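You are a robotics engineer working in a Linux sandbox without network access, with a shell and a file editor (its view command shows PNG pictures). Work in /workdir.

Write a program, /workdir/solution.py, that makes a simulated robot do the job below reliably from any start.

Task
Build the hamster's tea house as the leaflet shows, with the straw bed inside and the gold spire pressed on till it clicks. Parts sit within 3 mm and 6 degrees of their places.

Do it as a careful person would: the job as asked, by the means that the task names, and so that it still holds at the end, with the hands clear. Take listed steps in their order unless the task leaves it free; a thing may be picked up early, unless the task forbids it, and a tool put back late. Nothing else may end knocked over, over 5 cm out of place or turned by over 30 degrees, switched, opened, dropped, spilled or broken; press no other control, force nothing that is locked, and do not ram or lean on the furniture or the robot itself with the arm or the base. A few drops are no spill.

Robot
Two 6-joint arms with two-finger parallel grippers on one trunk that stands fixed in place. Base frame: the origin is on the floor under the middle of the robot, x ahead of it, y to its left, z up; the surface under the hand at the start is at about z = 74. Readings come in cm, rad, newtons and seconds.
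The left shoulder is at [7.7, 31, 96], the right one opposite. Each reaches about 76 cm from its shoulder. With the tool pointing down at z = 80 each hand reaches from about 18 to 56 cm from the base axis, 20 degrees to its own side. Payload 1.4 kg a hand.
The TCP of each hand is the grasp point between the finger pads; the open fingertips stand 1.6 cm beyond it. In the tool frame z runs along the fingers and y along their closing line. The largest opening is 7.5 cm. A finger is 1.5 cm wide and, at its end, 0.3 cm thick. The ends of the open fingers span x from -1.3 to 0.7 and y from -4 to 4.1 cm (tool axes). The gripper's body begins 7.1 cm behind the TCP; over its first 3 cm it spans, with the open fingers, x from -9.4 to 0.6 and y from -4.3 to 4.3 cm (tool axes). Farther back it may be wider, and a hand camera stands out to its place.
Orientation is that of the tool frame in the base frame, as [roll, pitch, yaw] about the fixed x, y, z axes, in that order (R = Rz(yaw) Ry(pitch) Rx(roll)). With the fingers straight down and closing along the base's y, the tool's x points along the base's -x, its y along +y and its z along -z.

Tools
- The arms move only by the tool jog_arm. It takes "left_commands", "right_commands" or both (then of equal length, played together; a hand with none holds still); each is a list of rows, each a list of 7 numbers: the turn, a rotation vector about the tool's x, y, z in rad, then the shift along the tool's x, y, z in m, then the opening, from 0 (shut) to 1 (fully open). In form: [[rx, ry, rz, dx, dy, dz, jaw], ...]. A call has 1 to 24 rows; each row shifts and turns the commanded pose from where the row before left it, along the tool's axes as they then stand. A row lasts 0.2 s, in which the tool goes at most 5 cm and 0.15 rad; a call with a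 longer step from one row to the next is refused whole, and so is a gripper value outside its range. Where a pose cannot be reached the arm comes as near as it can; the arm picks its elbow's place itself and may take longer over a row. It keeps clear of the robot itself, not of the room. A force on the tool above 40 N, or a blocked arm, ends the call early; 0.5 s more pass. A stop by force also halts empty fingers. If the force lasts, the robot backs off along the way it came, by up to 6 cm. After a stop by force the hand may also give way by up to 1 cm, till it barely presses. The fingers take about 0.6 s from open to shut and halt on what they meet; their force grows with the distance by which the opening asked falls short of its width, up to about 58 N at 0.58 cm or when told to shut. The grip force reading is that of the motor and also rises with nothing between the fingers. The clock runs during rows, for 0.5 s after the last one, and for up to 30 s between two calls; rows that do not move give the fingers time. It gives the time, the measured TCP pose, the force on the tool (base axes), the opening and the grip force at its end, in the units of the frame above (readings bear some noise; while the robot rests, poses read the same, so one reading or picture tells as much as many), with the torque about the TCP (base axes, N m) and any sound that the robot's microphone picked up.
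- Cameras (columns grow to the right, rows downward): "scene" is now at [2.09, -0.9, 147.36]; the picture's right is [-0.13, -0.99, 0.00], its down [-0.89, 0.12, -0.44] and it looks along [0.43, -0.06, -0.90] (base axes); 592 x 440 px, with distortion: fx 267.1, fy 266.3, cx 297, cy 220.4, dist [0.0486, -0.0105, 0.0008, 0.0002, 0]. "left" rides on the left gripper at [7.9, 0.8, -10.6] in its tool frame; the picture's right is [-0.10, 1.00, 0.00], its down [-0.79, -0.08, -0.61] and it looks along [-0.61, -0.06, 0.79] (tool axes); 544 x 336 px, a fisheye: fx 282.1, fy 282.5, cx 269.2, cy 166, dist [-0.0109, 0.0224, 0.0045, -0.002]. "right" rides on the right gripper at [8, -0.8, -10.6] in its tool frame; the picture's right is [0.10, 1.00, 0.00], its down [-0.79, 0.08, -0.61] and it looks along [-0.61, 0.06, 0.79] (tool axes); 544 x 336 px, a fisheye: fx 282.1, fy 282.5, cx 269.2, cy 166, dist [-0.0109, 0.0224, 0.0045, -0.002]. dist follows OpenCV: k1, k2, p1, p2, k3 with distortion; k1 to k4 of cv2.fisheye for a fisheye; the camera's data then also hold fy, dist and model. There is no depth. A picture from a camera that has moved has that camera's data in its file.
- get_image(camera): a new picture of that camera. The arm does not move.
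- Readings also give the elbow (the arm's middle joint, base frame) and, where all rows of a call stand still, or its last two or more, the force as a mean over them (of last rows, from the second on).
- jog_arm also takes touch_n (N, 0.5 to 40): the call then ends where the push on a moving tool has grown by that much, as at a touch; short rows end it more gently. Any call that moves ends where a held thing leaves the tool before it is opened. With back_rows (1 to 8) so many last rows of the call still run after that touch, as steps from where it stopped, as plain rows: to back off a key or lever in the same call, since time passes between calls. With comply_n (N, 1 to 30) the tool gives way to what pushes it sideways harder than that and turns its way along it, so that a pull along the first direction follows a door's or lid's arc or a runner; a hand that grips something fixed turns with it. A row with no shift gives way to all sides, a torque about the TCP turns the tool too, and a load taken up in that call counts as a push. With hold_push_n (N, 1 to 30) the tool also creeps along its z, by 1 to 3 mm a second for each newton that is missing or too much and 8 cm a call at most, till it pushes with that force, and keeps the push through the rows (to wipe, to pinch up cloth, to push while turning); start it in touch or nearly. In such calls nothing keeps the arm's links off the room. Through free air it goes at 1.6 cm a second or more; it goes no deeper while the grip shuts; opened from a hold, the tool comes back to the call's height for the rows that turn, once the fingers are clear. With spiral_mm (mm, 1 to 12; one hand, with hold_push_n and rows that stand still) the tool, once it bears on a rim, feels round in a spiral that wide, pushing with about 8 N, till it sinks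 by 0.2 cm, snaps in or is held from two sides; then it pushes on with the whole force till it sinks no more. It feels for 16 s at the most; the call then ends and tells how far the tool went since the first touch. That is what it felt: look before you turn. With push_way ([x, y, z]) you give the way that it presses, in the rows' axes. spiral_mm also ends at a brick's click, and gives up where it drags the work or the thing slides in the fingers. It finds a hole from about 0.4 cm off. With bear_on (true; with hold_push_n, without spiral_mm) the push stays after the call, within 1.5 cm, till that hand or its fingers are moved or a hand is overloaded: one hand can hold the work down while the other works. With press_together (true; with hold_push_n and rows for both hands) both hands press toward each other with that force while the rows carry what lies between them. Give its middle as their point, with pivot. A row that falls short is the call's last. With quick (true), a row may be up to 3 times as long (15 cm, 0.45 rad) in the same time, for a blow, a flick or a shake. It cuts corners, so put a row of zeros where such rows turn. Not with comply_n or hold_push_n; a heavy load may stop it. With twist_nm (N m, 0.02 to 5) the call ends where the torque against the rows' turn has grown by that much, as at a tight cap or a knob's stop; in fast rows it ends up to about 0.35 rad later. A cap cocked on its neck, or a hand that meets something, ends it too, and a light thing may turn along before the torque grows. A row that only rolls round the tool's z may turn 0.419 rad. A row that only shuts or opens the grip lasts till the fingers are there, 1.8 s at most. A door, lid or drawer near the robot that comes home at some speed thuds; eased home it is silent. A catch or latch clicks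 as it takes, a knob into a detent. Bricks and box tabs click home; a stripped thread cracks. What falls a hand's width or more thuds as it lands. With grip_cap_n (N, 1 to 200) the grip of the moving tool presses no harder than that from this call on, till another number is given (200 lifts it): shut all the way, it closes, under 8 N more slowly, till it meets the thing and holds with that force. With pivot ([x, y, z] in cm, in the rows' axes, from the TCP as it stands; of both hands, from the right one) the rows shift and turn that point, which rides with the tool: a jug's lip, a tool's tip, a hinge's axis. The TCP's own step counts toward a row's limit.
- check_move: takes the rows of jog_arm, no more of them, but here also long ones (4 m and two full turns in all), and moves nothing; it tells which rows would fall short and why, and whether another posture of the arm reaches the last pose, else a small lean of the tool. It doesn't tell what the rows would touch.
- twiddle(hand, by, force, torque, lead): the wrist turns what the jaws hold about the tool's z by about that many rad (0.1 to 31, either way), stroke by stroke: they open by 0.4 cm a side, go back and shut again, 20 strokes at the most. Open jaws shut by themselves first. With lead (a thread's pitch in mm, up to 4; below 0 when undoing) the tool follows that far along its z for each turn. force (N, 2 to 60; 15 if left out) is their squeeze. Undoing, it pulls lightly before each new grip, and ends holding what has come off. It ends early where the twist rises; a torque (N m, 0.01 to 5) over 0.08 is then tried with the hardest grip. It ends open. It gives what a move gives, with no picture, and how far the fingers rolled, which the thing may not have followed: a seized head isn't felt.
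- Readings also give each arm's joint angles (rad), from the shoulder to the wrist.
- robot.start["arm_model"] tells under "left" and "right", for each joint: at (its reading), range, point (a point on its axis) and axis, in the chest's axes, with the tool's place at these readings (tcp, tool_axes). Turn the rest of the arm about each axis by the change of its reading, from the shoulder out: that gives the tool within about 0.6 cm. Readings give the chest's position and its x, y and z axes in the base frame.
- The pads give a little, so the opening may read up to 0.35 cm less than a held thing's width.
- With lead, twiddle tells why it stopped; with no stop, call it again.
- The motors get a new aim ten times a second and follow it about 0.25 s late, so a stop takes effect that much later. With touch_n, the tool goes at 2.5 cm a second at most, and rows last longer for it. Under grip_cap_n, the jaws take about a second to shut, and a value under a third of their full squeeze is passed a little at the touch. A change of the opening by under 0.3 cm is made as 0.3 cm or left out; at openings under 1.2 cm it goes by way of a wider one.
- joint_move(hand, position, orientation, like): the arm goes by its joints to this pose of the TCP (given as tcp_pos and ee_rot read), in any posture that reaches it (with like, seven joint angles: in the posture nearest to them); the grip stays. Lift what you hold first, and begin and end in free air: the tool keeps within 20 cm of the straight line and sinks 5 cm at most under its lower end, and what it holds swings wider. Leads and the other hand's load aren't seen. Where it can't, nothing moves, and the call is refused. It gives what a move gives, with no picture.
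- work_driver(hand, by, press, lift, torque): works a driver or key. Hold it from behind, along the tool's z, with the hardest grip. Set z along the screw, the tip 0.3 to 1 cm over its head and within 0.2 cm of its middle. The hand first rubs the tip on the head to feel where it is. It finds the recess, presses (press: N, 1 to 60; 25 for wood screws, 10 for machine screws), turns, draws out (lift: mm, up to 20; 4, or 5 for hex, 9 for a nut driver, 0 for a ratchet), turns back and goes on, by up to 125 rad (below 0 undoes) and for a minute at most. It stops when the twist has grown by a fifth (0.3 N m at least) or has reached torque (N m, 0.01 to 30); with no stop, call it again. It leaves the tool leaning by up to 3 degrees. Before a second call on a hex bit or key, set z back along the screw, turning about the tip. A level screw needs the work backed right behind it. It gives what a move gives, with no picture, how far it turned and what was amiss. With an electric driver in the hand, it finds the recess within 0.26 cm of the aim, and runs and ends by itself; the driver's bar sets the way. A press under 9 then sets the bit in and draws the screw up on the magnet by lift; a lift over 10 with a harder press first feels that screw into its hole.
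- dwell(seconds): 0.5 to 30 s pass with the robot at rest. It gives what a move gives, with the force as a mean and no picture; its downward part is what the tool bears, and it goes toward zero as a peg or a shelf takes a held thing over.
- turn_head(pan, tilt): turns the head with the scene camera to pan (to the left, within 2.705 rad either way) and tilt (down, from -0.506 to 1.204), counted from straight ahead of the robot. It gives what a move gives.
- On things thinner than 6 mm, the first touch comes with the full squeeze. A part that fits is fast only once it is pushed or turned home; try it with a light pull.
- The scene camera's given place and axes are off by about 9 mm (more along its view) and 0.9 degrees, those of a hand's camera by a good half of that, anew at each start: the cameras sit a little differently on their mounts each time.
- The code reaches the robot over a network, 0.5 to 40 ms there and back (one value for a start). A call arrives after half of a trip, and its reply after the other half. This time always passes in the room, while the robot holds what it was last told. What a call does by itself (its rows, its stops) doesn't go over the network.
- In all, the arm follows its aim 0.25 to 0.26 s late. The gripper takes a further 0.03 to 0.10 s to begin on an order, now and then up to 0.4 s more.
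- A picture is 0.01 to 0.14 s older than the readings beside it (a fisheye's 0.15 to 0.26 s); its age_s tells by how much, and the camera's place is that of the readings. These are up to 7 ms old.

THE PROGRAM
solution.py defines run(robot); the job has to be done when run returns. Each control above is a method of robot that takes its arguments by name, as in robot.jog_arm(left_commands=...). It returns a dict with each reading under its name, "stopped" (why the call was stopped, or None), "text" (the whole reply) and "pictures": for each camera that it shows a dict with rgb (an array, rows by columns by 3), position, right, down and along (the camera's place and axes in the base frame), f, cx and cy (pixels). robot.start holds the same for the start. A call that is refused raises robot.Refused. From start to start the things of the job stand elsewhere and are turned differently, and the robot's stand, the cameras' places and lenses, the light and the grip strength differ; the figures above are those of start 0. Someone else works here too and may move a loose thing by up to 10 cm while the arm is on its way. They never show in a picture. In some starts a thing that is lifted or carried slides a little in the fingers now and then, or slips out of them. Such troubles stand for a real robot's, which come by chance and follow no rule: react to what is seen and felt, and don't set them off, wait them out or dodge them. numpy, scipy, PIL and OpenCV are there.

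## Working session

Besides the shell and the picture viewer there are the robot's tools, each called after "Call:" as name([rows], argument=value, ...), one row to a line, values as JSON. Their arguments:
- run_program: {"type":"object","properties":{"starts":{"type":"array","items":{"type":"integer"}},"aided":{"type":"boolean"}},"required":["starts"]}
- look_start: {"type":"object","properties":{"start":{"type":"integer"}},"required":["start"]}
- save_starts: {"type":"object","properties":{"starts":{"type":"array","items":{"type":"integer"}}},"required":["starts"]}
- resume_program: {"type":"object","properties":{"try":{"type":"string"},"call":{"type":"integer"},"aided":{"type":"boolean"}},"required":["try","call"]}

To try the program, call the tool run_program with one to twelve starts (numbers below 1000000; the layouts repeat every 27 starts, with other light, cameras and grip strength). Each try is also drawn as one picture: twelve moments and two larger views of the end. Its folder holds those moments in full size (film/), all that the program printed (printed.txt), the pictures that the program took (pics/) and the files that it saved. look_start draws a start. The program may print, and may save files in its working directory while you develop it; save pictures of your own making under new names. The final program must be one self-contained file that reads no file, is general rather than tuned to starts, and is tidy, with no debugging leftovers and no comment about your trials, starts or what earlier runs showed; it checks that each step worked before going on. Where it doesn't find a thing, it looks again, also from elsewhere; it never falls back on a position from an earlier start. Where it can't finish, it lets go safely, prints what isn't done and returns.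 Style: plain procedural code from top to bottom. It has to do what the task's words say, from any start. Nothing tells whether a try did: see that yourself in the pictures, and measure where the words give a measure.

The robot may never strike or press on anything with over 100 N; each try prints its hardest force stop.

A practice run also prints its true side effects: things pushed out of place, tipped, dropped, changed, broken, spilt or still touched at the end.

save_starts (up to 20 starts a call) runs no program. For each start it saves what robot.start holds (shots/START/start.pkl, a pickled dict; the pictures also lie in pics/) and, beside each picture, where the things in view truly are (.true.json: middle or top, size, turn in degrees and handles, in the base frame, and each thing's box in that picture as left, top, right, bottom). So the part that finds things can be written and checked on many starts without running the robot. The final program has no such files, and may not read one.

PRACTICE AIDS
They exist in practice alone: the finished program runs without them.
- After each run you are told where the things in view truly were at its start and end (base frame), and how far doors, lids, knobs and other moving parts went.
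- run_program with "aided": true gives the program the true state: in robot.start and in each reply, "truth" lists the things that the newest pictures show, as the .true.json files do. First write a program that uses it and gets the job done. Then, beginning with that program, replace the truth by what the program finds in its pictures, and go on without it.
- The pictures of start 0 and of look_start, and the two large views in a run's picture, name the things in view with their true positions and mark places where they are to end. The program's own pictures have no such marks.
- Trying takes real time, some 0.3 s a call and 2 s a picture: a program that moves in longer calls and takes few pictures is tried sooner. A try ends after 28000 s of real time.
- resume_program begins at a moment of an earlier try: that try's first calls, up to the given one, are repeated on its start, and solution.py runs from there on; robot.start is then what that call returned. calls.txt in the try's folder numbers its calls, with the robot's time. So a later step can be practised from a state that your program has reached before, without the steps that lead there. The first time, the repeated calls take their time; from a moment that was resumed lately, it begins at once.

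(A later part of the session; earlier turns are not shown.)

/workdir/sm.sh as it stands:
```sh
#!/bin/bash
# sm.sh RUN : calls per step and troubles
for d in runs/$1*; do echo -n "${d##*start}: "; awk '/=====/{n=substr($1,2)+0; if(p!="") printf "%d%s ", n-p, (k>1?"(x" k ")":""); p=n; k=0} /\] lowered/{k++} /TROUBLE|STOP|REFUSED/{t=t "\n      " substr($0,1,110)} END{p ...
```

Call:
run_program(starts=[110,137,156,134,138,140,144,128,145,133,112,116])

```text
start 110: the program ran to its end; ended at 1426 s after 1103 calls; force stops 0; side effects: none; picture: runs/033_start110/film.png
truly, at the start (base frame, cm): straw bed block middle [36.7, 12.5, 76.0], turned -103.0 degrees; grooved corner post middle [64.1, 24.0, 80.3], turned -90.0 degrees; grooved corner post middle [64.1, 29.8, 80.3], turned -90.0 degrees; grooved corner post middle [64.1, 35.6, 80.3], turned -90.0 degrees; grooved corner post middle [64.1, 41.4, 80.3], turned -90.0 degrees; paper-paned wall middle [57.5, 36.0, 79.2], turned -90.0 degrees; round-window wall middle [44.1, 28.5, 79.2], turned -90.0 degrees; round-window wall middle [44.1, 39.5, 79.2], turned -90.0 degrees; doorway wall middle [51.5, 27.5, 79.2], turned -90.0 degrees; wide lower roof middle [58.5, -14.0, 77.1], turned -90.0 degrees; red upper storey middle [57.5, -34.7, 76.9], turned -117.0 degrees; pointed top roof middle [40.7, -16.7, 78.2], turned 86.0 degrees; veranda railing middle [49.8, -26.5, 77.5], turned -90.0 degrees; veranda railing middle [44.3, -26.5, 77.5], turned -90.0 degrees; gold roof spire middle [40.7, -1.1, 76.4], turned -2.0 degrees
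truly, at the end (base frame, cm): straw bed block middle [53.8, 6.0, 77.5], turned 90.0 degrees; grooved corner post middle [58.0, 0.6, 80.5], turned -90.0 degrees; grooved corner post middle [49.6, 0.6, 80.5], turned -91.0 degrees; grooved corner post middle [58.0, 11.4, 80.5], turned -90.0 degrees; grooved corner post middle [49.6, 11.4, 80.5], turned -90.0 degrees; paper-paned wall middle [58.0, 5.9, 80.4], turned -90.0 degrees; round-window wall middle [53.8, 0.6, 80.4], turned 0.0 degrees; round-window wall middle [53.8, 11.4, 80.4], turned 180.0 degrees; doorway wall middle [49.6, 6.0, 80.4], turned -90.0 degrees; wide lower roof middle [53.8, 6.0, 84.8], turned -90.0 degrees; red upper storey middle [53.8, 5.9, 86.4], turned -90.0 degrees; pointed top roof middle [53.8, 5.9, 89.9], turned 90.0 degrees; veranda railing middle [45.6, 11.0, 77.7], turned -90.0 degrees; veranda railing middle [45.6, 1.0, 77.7], turned -90.0 degrees; gold roof spire middle [53.8, 5.9, 93.2], turned 134.0 degrees
The tea house is built.

start 137: the program ran to its end; ended at 1564 s after 1263 calls; force stops 0; side effects: none; picture: runs/033_start137/film.png
truly, at the start (base frame, cm): straw bed block middle [36.7, 12.5, 76.0], turned -103.0 degrees; grooved corner post middle [64.1, 24.0, 80.3], turned -90.0 degrees; grooved corner post middle [64.1, 29.8, 80.3], turned -90.0 degrees; grooved corner post middle [64.1, 35.6, 80.3], turned -90.0 degrees; grooved corner post middle [64.1, 41.4, 80.3], turned -90.0 degrees; paper-paned wall middle [57.5, 36.0, 79.2], turned -90.0 degrees; round-window wall middle [44.1, 28.5, 79.2], turned -90.0 degrees; round-window wall middle [44.1, 39.5, 79.2], turned -90.0 degrees; doorway wall middle [51.5, 27.5, 79.2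], turned -90.0 degrees; wide lower roof middle [58.5, -14.0, 77.1], turned -90.0 degrees; red upper storey middle [57.5, -34.7, 76.9], turned -117.0 degrees; pointed top roof middle [40.7, -16.7, 78.2], turned 86.0 degrees; veranda railing middle [49.8, -26.5, 77.5], turned -90.0 degrees; veranda railing middle [44.3, -26.5, 77.5], turned -90.0 degrees; gold roof spire middle [40.7, -1.1, 76.4], turned -2.0 degrees
truly, at the end (base frame, cm): straw bed block middle [53.7, 6.1, 77.5], turned 90.0 degrees; grooved corner post middle [58.1, 0.6, 80.5], turned -90.0 degrees; grooved corner post middle [49.6, 0.6, 80.5], turned -90.0 degrees; grooved corner post middle [58.1, 11.4, 80.5], turned -90.0 degrees; grooved corner post middle [49.6, 11.4, 80.5], turned -90.0 degrees; paper-paned wall middle [58.0, 6.0, 80.4], turned -90.0 degrees; round-window wall middle [53.9, 0.6, 80.4], turned 0.0 degrees; round-window wall middle [53.9, 11.4, 80.4], turned 180.0 degrees; doorway wall middle [49.6, 6.0, 80.4], turned -90.0 degrees; wide lower roof middle [53.9, 6.0, 84.8], turned -90.0 degrees; red upper storey middle [53.9, 5.9, 86.4], turned -90.0 degrees; pointed top roof middle [54.0, 5.9, 89.9], turned 90.0 degrees; veranda railing middle [45.6, 11.0, 77.7], turned -90.0 degrees; veranda railing middle [45.7, 1.1, 77.7], turned -90.0 degrees; gold roof spire middle [54.0, 5.9, 93.2], turned 136.0 degrees
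The tea house is built.

start 156: the program ran to its end; ended at 1465 s after 1181 calls; force stops 0; side effects: none; picture: runs/033_start156/film.png
truly, at the start (base frame, cm): straw bed block middle [38.5, 11.0, 76.3], turned 153.0 degrees; grooved corner post middle [64.1, 24.0, 80.3], turned -90.0 degrees; grooved corner post middle [64.1, 29.8, 80.3], turned -90.0 degrees; grooved corner post middle [64.1, 35.6, 80.3], turned -90.0 degrees; grooved corner post middle [64.1, 41.4, 80.3], turned -90.0 degrees; paper-paned wall middle [57.5, 36.0, 79.2], turned -90.0 degrees; round-window wall middle [44.1, 28.5, 79.2], turned -90.0 degrees; round-window wall middle [44.1, 39.5, 79.2], turned -90.0 degrees; doorway wall middle [51.5, 27.5, 79.2], turned -90.0 degrees; wide lower roof middle [58.5, -14.0, 77.1], turned -90.0 degrees; red upper storey middle [38.5, -19.6, 77.5], turned -27.0 degrees; pointed top roof middle [37.9, -2.0, 78.2], turned -88.0 degrees; veranda railing middle [49.8, -26.5, 77.5], turned -90.0 degrees; veranda railing middle [44.3, -26.5, 77.5], turned -90.0 degrees; gold roof spire middle [46.4, -32.4, 76.4], turned 146.0 degrees
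truly, at the end (base frame, cm): straw bed block middle [53.7, 6.1, 77.5], turned 90.0 degrees; grooved corner post middle [58.0, 0.6, 80.5], turned -90.0 degrees; grooved corner post middle [49.6, 0.6, 80.5], turned -91.0 degrees; grooved corner post middle [58.0, 11.4, 80.5], turned -90.0 degrees; grooved corner post middle [49.6, 11.4, 80.5], turned -90.0 degrees; paper-paned wall middle [57.9, 5.9, 80.4], turned -90.0 degrees; round-window wall middle [53.8, 0.6, 80.4], turned 0.0 degrees; round-window wall middle [53.8, 11.4, 80.4], turned 180.0 degrees; doorway wall middle [49.6, 6.0, 80.4], turned -90.0 degrees; wide lower roof middle [53.8, 5.9, 84.8], turned -90.0 degrees; red upper storey middle [53.7, 5.9, 86.4], turned 0.0 degrees; pointed top roof middle [53.7, 6.0, 89.9], turned -90.0 degrees; veranda railing middle [45.6, 11.0, 77.7], turned -90.0 degrees; veranda railing middle [45.6, 1.0, 77.7], turned -90.0 degrees; gold roof spire middle [53.7, 6.0, 93.2], turned 170.0 degrees
The tea house is built.

start 134: the program ran to its end; ended at 1441 s after 1136 calls; force stops 0; side effects: none; picture: runs/033_start134/film.png
truly, at the start (base frame, cm): straw bed block middle [52.6, 43.1, 76.3], turned 162.0 degrees; grooved corner post middle [64.1, 24.0, 80.3], turned -90.0 degrees; grooved corner post middle [64.1, 29.8, 80.3], turned -90.0 degrees; grooved corner post middle [64.1, 35.6, 80.3], turned -90.0 degrees; grooved corner post middle [64.1, 41.4, 80.3], turned -90.0 degrees; paper-paned wall middle [57.5, 36.0, 79.2], turned -90.0 degrees; round-window wall middle [44.1, 28.5, 79.2], turned -90.0 degrees; round-window wall middle [44.1, 39.5, 79.2], turned -90.0 degrees; doorway wall middle [51.5, 27.5, 79.2],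 turned -90.0 degrees; wide lower roof middle [58.5, -14.0, 77.1], turned -90.0 degrees; red upper storey middle [56.7, -26.6, 77.5], turned -11.0 degrees; pointed top roof middle [38.9, -1.6, 78.2], turned 0.0 degrees; veranda railing middle [49.8, -26.5, 77.5], turned -90.0 degrees; veranda railing middle [44.3, -26.5, 77.5], turned -90.0 degrees; gold roof spire middle [41.0, -28.4, 76.4], turned -52.0 degrees
truly, at the end (base frame, cm): straw bed block middle [53.7, 6.1, 77.5], turned 90.0 degrees; grooved corner post middle [58.1, 0.6, 80.5], turned -90.0 degrees; grooved corner post middle [49.6, 0.6, 80.5], turned -90.0 degrees; grooved corner post middle [58.0, 11.4, 80.5], turned -90.0 degrees; grooved corner post middle [49.6, 11.4, 80.5], turned -90.0 degrees; paper-paned wall middle [58.1, 6.0, 80.4], turned -90.0 degrees; round-window wall middle [53.9, 0.7, 80.4], turned 0.0 degrees; round-window wall middle [53.8, 11.5, 80.4], turned -180.0 degrees; doorway wall middle [49.6, 6.0, 80.4], turned -90.0 degrees; wide lower roof middle [53.8, 6.0, 84.8], turned -90.0 degrees; red upper storey middle [53.8, 5.9, 86.4], turned -90.0 degrees; pointed top roof middle [53.8, 5.9, 89.9], turned 0.0 degrees; veranda railing middle [45.6, 11.0, 77.7], turned -91.0 degrees; veranda railing middle [45.6, 1.0, 77.7], turned -90.0 degrees; gold roof spire middle [53.8, 5.9, 93.2], turned 160.0 degrees
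The tea house is built.

start 138: the program ran to its end; ended at 1279 s after 983 calls; force stops 0; side effects: none; picture: runs/033_start138/film.png
truly, at the start (base frame, cm): straw bed block middle [31.1, 2.4, 75.8], turned -162.0 degrees; grooved corner post middle [59.1, 19.0, 80.3], turned -90.0 degrees; grooved corner post middle [59.1, 24.8, 80.3], turned -90.0 degrees; grooved corner post middle [59.1, 30.6, 80.3], turned -90.0 degrees; grooved corner post middle [59.1, 36.4, 80.3], turned -90.0 degrees; paper-paned wall middle [52.5, 31.0, 79.2], turned -90.0 degrees; round-window wall middle [39.1, 23.5, 79.2], turned -90.0 degrees; round-window wall middle [39.1, 34.5, 79.2], turned -90.0 degrees; doorway wall middle [46.5, 22.5, 79.2], turned -90.0 degrees; wide lower roof middle [53.5, -19.0, 77.1], turned -90.0 degrees; red upper storey middle [42.4, -40.0, 76.9], turned -73.0 degrees; pointed top roof middle [35.2, -17.4, 78.2], turned -180.0 degrees; veranda railing middle [44.8, -31.5, 77.5], turned -90.0 degrees; veranda railing middle [39.3, -31.5, 77.5], turned -90.0 degrees; gold roof spire middle [49.8, -31.5, 76.4], turned -72.0 degrees; tea house floor middle [47.3, 1.0, 76.4], turned -90.0 degrees
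truly, at the end (base frame, cm): straw bed block middle [48.8, 1.0, 77.5], turned 90.0 degrees; grooved corner post middle [53.0, -4.4, 80.5], turned -90.0 degrees; grooved corner post middle [44.6, -4.4, 80.5], turned -90.0 degrees; grooved corner post middle [53.0, 6.5, 80.5], turned -90.0 degrees; grooved corner post middle [44.6, 6.4, 80.5], turned -90.0 degrees; paper-paned wall middle [53.0, 1.0, 80.4], turned -90.0 degrees; round-window wall middle [48.8, -4.4, 80.4], turned 0.0 degrees; doorway wall middle [44.6, 1.0, 80.4], turned -90.0 degrees; wide lower roof middle [48.8, 1.0, 84.8], turned -90.0 degrees; red upper storey middle [48.9, 1.0, 86.4], turned 0.0 degrees; pointed top roof middle [48.9, 1.0, 89.9], turned -90.0 degrees; veranda railing middle [40.6, 6.0, 77.7], turned -90.0 degrees; veranda railing middle [40.6, -3.9, 77.7], turned -90.0 degrees; gold roof spire middle [48.9, 1.0, 93.2], turned -48.0 degrees
The tea house is built.

start 140: the program ran to its end; ended at 1293 s after 981 calls; force stops 0; side effects: none; picture: runs/033_start140/film.png
truly, at the start (base frame, cm): straw bed block middle [27.4, 20.8, 76.3], turned -70.0 degrees; grooved corner post middle [54.1, 24.0, 80.3], turned -90.0 degrees; grooved corner post middle [54.1, 29.8, 80.3], turned -90.0 degrees; grooved corner post middle [54.1, 35.6, 80.3], turned -90.0 degrees; grooved corner post middle [54.1, 41.4, 80.3], turned -90.0 degrees; paper-paned wall middle [47.5, 36.0, 79.2], turned -90.0 degrees; round-window wall middle [34.1, 28.5, 79.2], turned -90.0 degrees; round-window wall middle [34.1, 39.5, 79.2], turned -90.0 degrees; doorway wall middle [41.5, 27.5, 79.2], turned -90.0 degrees; wide lower roof middle [48.5, -14.0, 77.1],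 turned -90.0 degrees; red upper storey middle [46.2, -31.8, 77.5], turned 0.0 degrees; pointed top roof middle [27.9, -11.7, 78.2], turned -103.0 degrees; veranda railing middle [39.8, -26.5, 77.5], turned -90.0 degrees; veranda railing middle [34.3, -26.5, 77.5], turned -90.0 degrees; gold roof spire middle [32.7, -36.0, 74.7], turned -80.0 degrees; tea house floor middle [42.3, 6.0, 76.4], turned -90.0 degrees
truly, at the end (base frame, cm): straw bed block middle [43.9, 6.1, 77.5], turned -90.0 degrees; grooved corner post middle [48.1, 0.6, 80.5], turned -90.0 degrees; grooved corner post middle [39.6, 0.6, 80.5], turned -90.0 degrees; grooved corner post middle [48.0, 11.4, 80.5], turned -90.0 degrees; grooved corner post middle [39.6, 11.4, 80.5], turned -90.0 degrees; paper-paned wall middle [48.0, 6.0, 80.4], turned 90.0 degrees; round-window wall middle [43.9, 0.6, 80.4], turned -180.0 degrees; doorway wall middle [39.6, 6.0, 80.4], turned -90.0 degrees; wide lower roof middle [43.9, 5.9, 84.8], turned -90.0 degrees; red upper storey middle [43.9, 5.9, 86.4], turned 1.0 degrees; pointed top roof middle [43.9, 5.9, 89.9], turned -89.0 degrees; veranda railing middle [35.7, 11.0, 77.7], turned -90.0 degrees; veranda railing middle [35.7, 1.0, 77.7], turned -90.0 degrees; gold roof spire middle [43.9, 5.9, 93.2], turned -115.0 degrees
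The tea house is built.

start 144: the program ran to its end; ended at 1400 s after 1028 calls; force stops 0; side effects: none; picture: runs/033_start144/film.png
truly, at the start (base frame, cm): straw bed block middle [33.9, 11.0, 76.3], turned 124.0 degrees; grooved corner post middle [59.1, 9.0, 80.3], turned -90.0 degrees; grooved corner post middle [59.1, 14.8, 80.3], turned -90.0 degrees; grooved corner post middle [59.1, 20.6, 80.3], turned -90.0 degrees; grooved corner post middle [59.1, 26.4, 80.3], turned -90.0 degrees; paper-paned wall middle [52.5, 21.0, 79.2], turned -90.0 degrees; round-window wall middle [39.1, 13.5, 79.2], turned -90.0 degrees; round-window wall middle [39.1, 24.5, 79.2], turned -90.0 degrees; doorway wall middle [46.5, 12.5, 79.2], turned -90.0 degrees; wide lower roof middle [57.9, -46.4, 76.8], turned 77.0 degrees; red upper storey middle [42.5, -50.4, 76.7], turned -82.0 degrees; pointed top roof middle [38.8, -25.5, 78.2], turned -90.0 degrees; veranda railing middle [44.8, -41.5, 77.5], turned -90.0 degrees; veranda railing middle [39.3, -41.5, 77.5], turned -90.0 degrees; gold roof spire middle [34.2, -18.8, 76.4], turned 11.0 degrees; tea house floor middle [47.3, -9.0, 76.4], turned -90.0 degrees
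truly, at the end (base frame, cm): straw bed block middle [48.8, -8.9, 77.5], turned 90.0 degrees; grooved corner post middle [53.0, -14.4, 80.5], turned -90.0 degrees; grooved corner post middle [44.6, -14.3, 80.5], turned 180.0 degrees; grooved corner post middle [53.0, -3.5, 80.5], turned -90.0 degrees; grooved corner post middle [44.6, -3.6, 80.5], turned -90.0 degrees; round-window wall middle [48.8, -14.4, 80.4], turned 180.0 degrees; round-window wall middle [48.8, -3.5, 80.4], turned 0.0 degrees; doorway wall middle [44.6, -9.0, 80.4], turned -90.0 degrees; wide lower roof middle [48.8, -8.9, 84.8], turned 90.0 degrees; red upper storey middle [48.7, -8.9, 86.4], turned 0.0 degrees; pointed top roof middle [48.7, -9.0, 89.9], turned -90.0 degrees; veranda railing middle [40.6, -4.0, 77.7], turned 90.0 degrees; veranda railing middle [40.6, -13.9, 77.7], turned 90.0 degrees; gold roof spire middle [48.7, -9.0, 93.2], turned 130.0 degrees
The tea house is built.

start 128: the program ran to its end; ended at 1388 s after 1029 calls; force stops 0; side effects: none; picture: runs/033_start128/film.png
truly, at the start (base frame, cm): straw bed block middle [34.2, 17.8, 76.3], turned -75.0 degrees; grooved corner post middle [59.1, 9.0, 80.3], turned -90.0 degrees; grooved corner post middle [59.1, 14.8, 80.3], turned -90.0 degrees; grooved corner post middle [59.1, 20.6, 80.3], turned -90.0 degrees; grooved corner post middle [59.1, 26.4, 80.3], turned -90.0 degrees; paper-paned wall middle [52.5, 21.0, 79.2], turned -90.0 degrees; round-window wall middle [39.1, 13.5, 79.2], turned -90.0 degrees; round-window wall middle [39.1, 24.5, 79.2], turned -90.0 degrees; doorway wall middle [46.5, 12.5, 79.2], turned -90.0 degrees; wide lower roof middle [58.4, -41.9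, 77.1], turned -133.0 degrees; red upper storey middle [34.1, -38.0, 77.5], turned 153.0 degrees; pointed top roof middle [34.3, -27.2, 78.2], turned 110.0 degrees; veranda railing middle [44.8, -41.5, 77.5], turned -90.0 degrees; veranda railing middle [39.3, -41.5, 77.5], turned -90.0 degrees; gold roof spire middle [54.7, -25.2, 76.4], turned 160.0 degrees; tea house floor middle [47.3, -9.0, 76.4], turned -90.0 degrees
truly, at the end (base frame, cm): straw bed block middle [48.7, -9.0, 77.5], turned -90.0 degrees; grooved corner post middle [53.0, -14.4, 80.5], turned -90.0 degrees; grooved corner post middle [44.6, -14.4, 80.5], turned 180.0 degrees; grooved corner post middle [53.0, -3.6, 80.5], turned -90.0 degrees; grooved corner post middle [44.6, -3.6, 80.5], turned -90.0 degrees; round-window wall middle [48.9, -14.4, 80.4], turned -180.0 degrees; round-window wall middle [48.8, -3.6, 80.4], turned 0.0 degrees; doorway wall middle [44.6, -9.0, 80.4], turned -90.0 degrees; wide lower roof middle [48.8, -9.0, 84.8], turned -90.0 degrees; red upper storey middle [48.9, -9.0, 86.4], turned 91.0 degrees; pointed top roof middle [48.8, -9.0, 89.9], turned 1.0 degrees; veranda railing middle [40.6, -4.0, 77.7], turned 90.0 degrees; veranda railing middle [40.6, -14.0, 77.7], turned 90.0 degrees; gold roof spire middle [48.8, -9.0, 93.2], turned 141.0 degrees
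The tea house is built.

start 145: the program ran to its end; ended at 1598 s after 1232 calls; force stops 0; side effects: none; picture: runs/033_start145/film.png
truly, at the start (base frame, cm): straw bed block middle [28.5, 16.5, 76.3], turned -63.0 degrees; grooved corner post middle [54.1, 24.0, 80.3], turned -90.0 degrees; grooved corner post middle [54.1, 29.8, 80.3], turned -90.0 degrees; grooved corner post middle [54.1, 35.6, 80.3], turned -90.0 degrees; grooved corner post middle [54.1, 41.4, 80.3], turned -90.0 degrees; paper-paned wall middle [47.5, 36.0, 79.2], turned -90.0 degrees; round-window wall middle [34.1, 28.5, 79.2], turned -90.0 degrees; round-window wall middle [34.1, 39.5, 79.2], turned -90.0 degrees; doorway wall middle [41.5, 27.5, 79.2], turned -90.0 degrees; wide lower roof middle [48.5, -14.0, 77.1], turned -90.0 degrees; red upper storey middle [47.2, -34.0, 77.2], turned -25.0 degrees; pointed top roof middle [33.8, -10.5, 78.2], turned -90.0 degrees; veranda railing middle [39.8, -26.5, 77.5], turned -90.0 degrees; veranda railing middle [34.3, -26.5, 77.5], turned -90.0 degrees; gold roof spire middle [26.1, -1.6, 74.7], turned -85.0 degrees; tea house floor middle [42.3, 6.0, 76.4], turned -90.0 degrees
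truly, at the end (base frame, cm): straw bed block middle [43.8, 6.1, 77.5], turned -90.0 degrees; grooved corner post middle [48.1, 0.6, 80.5], turned -90.0 degrees; grooved corner post middle [39.6, 0.6, 80.5], turned -90.0 degrees; grooved corner post middle [48.1, 11.4, 80.5], turned -90.0 degrees; grooved corner post middle [39.6, 11.4, 80.5], turned -90.0 degrees; paper-paned wall middle [48.0, 6.0, 80.4], turned 91.0 degrees; round-window wall middle [43.9, 0.6, 80.4], turned 0.0 degrees; round-window wall middle [43.8, 11.4, 80.4], turned 180.0 degrees; doorway wall middle [39.6, 6.0, 80.4], turned -89.0 degrees; wide lower roof middle [43.8, 6.0, 84.8], turned -90.0 degrees; red upper storey middle [43.9, 6.1, 86.4], turned 90.0 degrees; pointed top roof middle [43.8, 6.1, 89.9], turned -90.0 degrees; veranda railing middle [35.7, 11.0, 77.7], turned -90.0 degrees; veranda railing middle [35.7, 1.1, 77.7], turned -90.0 degrees; gold roof spire middle [43.8, 6.1, 93.2], turned -62.0 degrees
The tea house is built.

start 133: the program ran to its end; ended at 1326 s after 971 calls; force stops 0; side effects: none; picture: runs/033_start133/film.png
truly, at the start (base frame, cm): straw bed block middle [28.5, 20.9, 76.3], turned 51.0 degrees; grooved corner post middle [54.1, 29.0, 80.3], turned -90.0 degrees; grooved corner post middle [54.1, 34.8, 80.3], turned -90.0 degrees; grooved corner post middle [54.1, 40.6, 80.3], turned -90.0 degrees; grooved corner post middle [54.1, 46.4, 80.3], turned -90.0 degrees; paper-paned wall middle [47.5, 41.0, 79.2], turned -90.0 degrees; round-window wall middle [34.1, 33.5, 79.2], turned -90.0 degrees; round-window wall middle [34.1, 44.5, 79.2], turned -90.0 degrees; doorway wall middle [41.5, 32.5, 79.2],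 turned -90.0 degrees; wide lower roof middle [49.2, -12.6, 77.1], turned -85.0 degrees; red upper storey middle [29.5, -14.6, 77.5], turned 115.0 degrees; pointed top roof middle [33.8, -5.5, 78.2], turned -90.0 degrees; veranda railing middle [39.8, -21.5, 77.5], turned -90.0 degrees; veranda railing middle [34.3, -21.5, 77.5], turned -90.0 degrees; gold roof spire middle [35.4, 1.3, 76.4], turned 111.0 degrees; tea house floor middle [42.3, 11.0, 76.4], turned -90.0 degrees
truly, at the end (base frame, cm): straw bed block middle [43.7, 11.1, 77.5], turned 90.0 degrees; grooved corner post middle [48.0, 5.6, 80.5], turned -90.0 degrees; grooved corner post middle [39.6, 5.6, 80.5], turned -92.0 degrees; grooved corner post middle [48.0, 16.5, 80.5], turned -90.0 degrees; grooved corner post middle [39.6, 16.5, 80.5], turned -90.0 degrees; paper-paned wall middle [48.0, 11.0, 80.4], turned 90.0 degrees; round-window wall middle [43.9, 5.6, 80.4], turned -180.0 degrees; doorway wall middle [39.6, 11.0, 80.4], turned 91.0 degrees; wide lower roof middle [43.9, 11.1, 84.8], turned -90.0 degrees; red upper storey middle [43.8, 11.1, 86.4], turned -180.0 degrees; pointed top roof middle [43.8, 11.1, 89.9], turned -90.0 degrees; veranda railing middle [35.6, 16.0, 77.7], turned -90.0 degrees; veranda railing middle [35.6, 6.1, 77.7], turned -90.0 degrees; gold roof spire middle [43.8, 11.1, 93.2], turned -159.0 degrees; tea house floor middle [42.3, 11.0, 76.4], turned -90.0 degrees; tea house kit board middle [42.3, 11.0, 75.4], turned -90.0 degrees
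The tea house is built.

start 112: the program ran to its end; ended at 1453 s after 1026 calls; force stops 0; side effects: none; picture: runs/033_start112/film.png
truly, at the start (base frame, cm): straw bed block middle [26.5, 7.8, 75.9], turned -4.0 degrees; grooved corner post middle [54.1, 29.0, 80.3], turned -90.0 degrees; grooved corner post middle [54.1, 34.8, 80.3], turned -90.0 degrees; grooved corner post middle [54.1, 40.6, 80.3], turned -90.0 degrees; grooved corner post middle [54.1, 46.4, 80.3], turned -90.0 degrees; paper-paned wall middle [47.5, 41.0, 79.2], turned -90.0 degrees; round-window wall middle [34.1, 33.5, 79.2], turned -90.0 degrees; round-window wall middle [34.1, 44.5, 79.2], turned -90.0 degrees; doorway wall middle [41.5, 32.5, 79.2], turned -90.0 degrees; wide lower roof middle [48.5, -9.0, 77.1], turned -90.0 degrees; red upper storey middle [45.8, -23.7, 77.5], turned 29.0 degrees; pointed top roof middle [32.2, -10.4, 78.2], turned 106.0 degrees; veranda railing middle [39.8, -21.5, 77.5], turned -90.0 degrees; veranda railing middle [34.3, -21.5, 77.5], turned -90.0 degrees; gold roof spire middle [52.7, -29.2, 74.6], turned 98.0 degrees; tea house floor middle [42.3, 11.0, 76.4], turned -90.0 degrees
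truly, at the end (base frame, cm): straw bed block middle [43.7, 11.0, 77.5], turned 90.0 degrees; grooved corner post middle [48.0, 5.7, 80.5], turned -90.0 degrees; grooved corner post middle [39.6, 5.6, 80.5], turned -88.0 degrees; grooved corner post middle [48.0, 16.5, 80.5], turned -90.0 degrees; grooved corner post middle [39.6, 16.5, 80.5], turned -90.0 degrees; paper-paned wall middle [48.0, 11.1, 80.4], turned 90.0 degrees; round-window wall middle [43.8, 5.7, 80.4], turned -180.0 degrees; doorway wall middle [39.5, 11.0, 80.4], turned 90.0 degrees; wide lower roof middle [43.9, 11.1, 84.8], turned -90.0 degrees; red upper storey middle [43.9, 11.1, 86.4], turned 90.0 degrees; pointed top roof middle [43.9, 11.1, 89.9], turned 180.0 degrees; veranda railing middle [35.6, 16.1, 77.7], turned 90.0 degrees; veranda railing middle [35.6, 6.1, 77.7], turned -90.0 degrees; gold roof spire middle [43.9, 11.1, 93.2], turned -132.0 degrees; tea house floor middle [42.3, 11.1, 76.4], turned -90.0 degrees; tea house kit board middle [42.3, 11.0, 75.4], turned -90.0 degrees
The tea house is built.

start 116: the program ran to its end; ended at 1307 s after 939 calls; force stops 0; side effects: none; picture: runs/033_start116/film.png
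truly, at the start (base frame, cm): straw bed block middle [46.8, 8.8, 76.3], turned 95.0 degrees; grooved corner post middle [54.1, 14.0, 80.3], turned -90.0 degrees; grooved corner post middle [54.1, 19.8, 80.3], turned -90.0 degrees; grooved corner post middle [54.1, 25.6, 80.3], turned -90.0 degrees; grooved corner post middle [54.1, 31.4, 80.3], turned -90.0 degrees; paper-paned wall middle [47.5, 26.0, 79.2], turned -90.0 degrees; round-window wall middle [34.1, 18.5, 79.2], turned -90.0 degrees; round-window wall middle [34.1, 29.5, 79.2], turned -90.0 degrees; doorway wall middle [41.5, 17.5, 79.2], turned -90.0 degrees; wide lower roof middle [48.5, -24.0, 77.1], turned -90.0 degrees; red upper storey middle [44.6, -46.7, 76.5], turned 104.0 degrees; pointed top roof middle [30.0, -21.5, 78.2], turned -170.0 degrees; veranda railing middle [39.8, -36.5, 77.5], turned -90.0 degrees; veranda railing middle [34.3, -36.5, 77.5], turned -90.0 degrees; gold roof spire middle [61.2, -40.0, 74.6], turned -153.0 degrees; tea house floor middle [42.3, -4.0, 76.4], turned -90.0 degrees
truly, at the end (base frame, cm): straw bed block middle [43.7, -4.0, 77.5], turned 90.0 degrees; grooved corner post middle [48.0, -9.4, 80.5], turned -90.0 degrees; grooved corner post middle [39.6, -9.4, 80.5], turned 180.0 degrees; grooved corner post middle [48.0, 1.4, 80.5], turned -90.0 degrees; grooved corner post middle [39.6, 1.4, 80.5], turned -90.0 degrees; round-window wall middle [43.8, -9.4, 80.4], turned 180.0 degrees; round-window wall middle [43.8, 1.4, 80.4], turned 180.0 degrees; doorway wall middle [39.6, -4.0, 80.4], turned -90.0 degrees; wide lower roof middle [43.8, -4.0, 84.8], turned -90.0 degrees; red upper storey middle [43.8, -4.1, 86.4], turned -180.0 degrees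; pointed top roof middle [43.8, -4.1, 89.9], turned -90.0 degrees; veranda railing middle [35.6, 1.0, 77.7], turned 90.0 degrees; veranda railing middle [35.6, -8.9, 77.7], turned 90.0 degrees; gold roof spire middle [43.8, -4.1, 93.2], turned 85.0 degrees
The tea house is built.
```

```bash
cd /workdir && ./sm.sh 033 2>&1 | head -120
```

```text
110: 0 55 64 51 51 50 58 56 62 206(x5) 53 74 52 61 60 106 | real 2358.77
112: 0 54 59 56 51 44 69 55 52 57 61 99(x2) 46 49 52 181 | real 2290.81
116: 0 61 51 47 45 47 65 60 65 61 61 51 48 40 43 163 | real 2114.27
128: 0 44 106(x2) 54 49 51 63 70 60 108(x2) 62 45 47 63 53 116 | real 2221.51
133: 0 47 49 48 58 42 74 52 66 57 57 89(x2) 53 50 48 134 | real 2131.38
134: 0 45 90(x2) 49 54 44 63 60 57 223(x5) 70 71 54 51 62 112 | real 2450.89
137: 0 103 75 62 59 42 58 72 93 174(x3) 116(x2) 59 51 47 95 126 | real 2636.83
138: 0 45 58 47 58 45 68 66 72 69 65 85(x2) 59 52 51 100 | real 2169.66
140: 0 57 56 59 46 50 71 61 66 61 65 71 64 63 41 119 | real 2184.14
144: 0 45 101(x2) 52 64 53 62 69 82 61 53 52 46 47 55 141 | real 2241.64
145: 162 48 88(x2) 50 55 61 78 58 60 108(x2) 59 60 95(x2) 54 56 102 | real 2539.61
156: 0 46 63 51 53 44 76 68 68 251(x6) 46 69 103(x2) 58 43 104 | real 2523.13
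```

```bash
cd /workdir && cat build.py && ls src && wc -l src/*
```

```text
"""build.py [final] | [resume RUN CALL] [extra files]: makes solution.py from src/"""
import glob,sys,re,base64
def source(final=False,extra=()):
    out=[]
    for f in sorted(glob.glob('/workdir/src/p*.py')):
        s=open(f).read()
        if final: s=''.join(l for l in s.splitlines(True) if not l.rstrip().endswith('#D'))
        out.append(s.rstrip('\n')+'\n\n\n')
        if not final and 'p1_' in f: out.append(open('/workdir/src/dev.py').read()+'\n\n')
    for f in extra: out.append(open(f).read()+'\n\n')
    return ''.join(out).rstrip('\n')+'\n'
if __name__=='__main__':
    a=sys.argv[1:]
    if a[:1]==['final']: s=source(True)
    elif a[:1]==['resume']:
        ck=glob.glob('runs/%s*/ck_%04d.pkl'%(a[1],int(a[2])))[0]
        s=source(False,a[3:])+"\nDEV['resume'] = %r; DEV['n'] = %d\n"%(base64.b64encode(open(ck,'rb').read()),int(a[2]))
    else: s=source(False,a)
    open('solution.py','w').write(s); compile(s,'solution.py','exec'); print(len(s.splitlines()),'lines')
dev.py
p1_geo.py
p2_vis.py
p3_kit.py
p4_arm.py
p5_plan.py
p6_see.py
p7_pick.py
p8_place.py
p9_job.py
    70 src/dev.py
   100 src/p1_geo.py
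   338 src/p2_vis.py
   162 src/p3_kit.py
   242 src/p4_arm.py
   408 src/p5_plan.py
   285 src/p6_see.py
   186 src/p7_pick.py
   248 src/p8_place.py
   211 src/p9_job.py
  2250 total
```

```bash
cd /workdir && python3 build.py final && grep -n "log(\|snap(\|DEV\|#D\|open(\|pickle\|truth\|start [0-9]" solution.py; cat > chk.py <<'E'
import ast,builtins,sys,symtable
s=open('solution.py').read()
t=ast.parse(s)
top=set()
for n in t.body:
    if isinstance(n,(ast.FunctionDef,ast.ClassDef)): top.add(n.name)
    elif isinstance(n,(ast.Import,ast.ImportFrom)):
        for a in n.names: top.add((a.asname or a.name).split('.')[0])
    else:
        for m in ast.walk(n):
            if isinstance(m,ast.Name) and isinstance(m.ctx,ast.Store): top.add(m.id)
used=set(m.id for m in ast.walk(t) if isinstance(m,ast.Name) and isinstance(m.ctx,ast.Load))
print('unused top:',sorted(top-used))
def walk(tb,path):
    for sy in tb.get_symbols():
        if sy.is_global() and sy.is_referenced() and sy.get_name() not in top and not hasattr(builtins,sy.get_name()): print('undefined',path,sy.get_name())
    for c in tb.get_children(): walk(c,path+'/'+c.get_name())
walk(symtable.symtable(s,'s','exec'),'')
for f in ast.walk(t):
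    if isinstance(f,ast.FunctionDef):
        st=set(m.id for m in ast.walk(f) if isinstance(m,ast.Name) and isinstance(m.ctx,ast.Store))|set(a.arg for a in f.args.args)
        ld=set(m.id for m in ast.walk(f) if isinstance(m,ast.Name) and isinstance(m.ctx,ast.Load))
        u=[x for x in st-ld if x!='_']
        if u: print('unused local',f.name,u)
print('max line',max(len(l) for l in s.splitlines()))
E
python3 chk.py
```

```text
2143 lines
251:    warm, blue, light = np.log((r + 8) / (g + 8)), np.log((b + 8) / (g + 8)), np.maximum(r, g)
1257:    warm, blue = np.log((soft[:, [0, 2]] + 8) / (soft[:, [1]] + 8)).T
unused top: ['run']
max line 139
```

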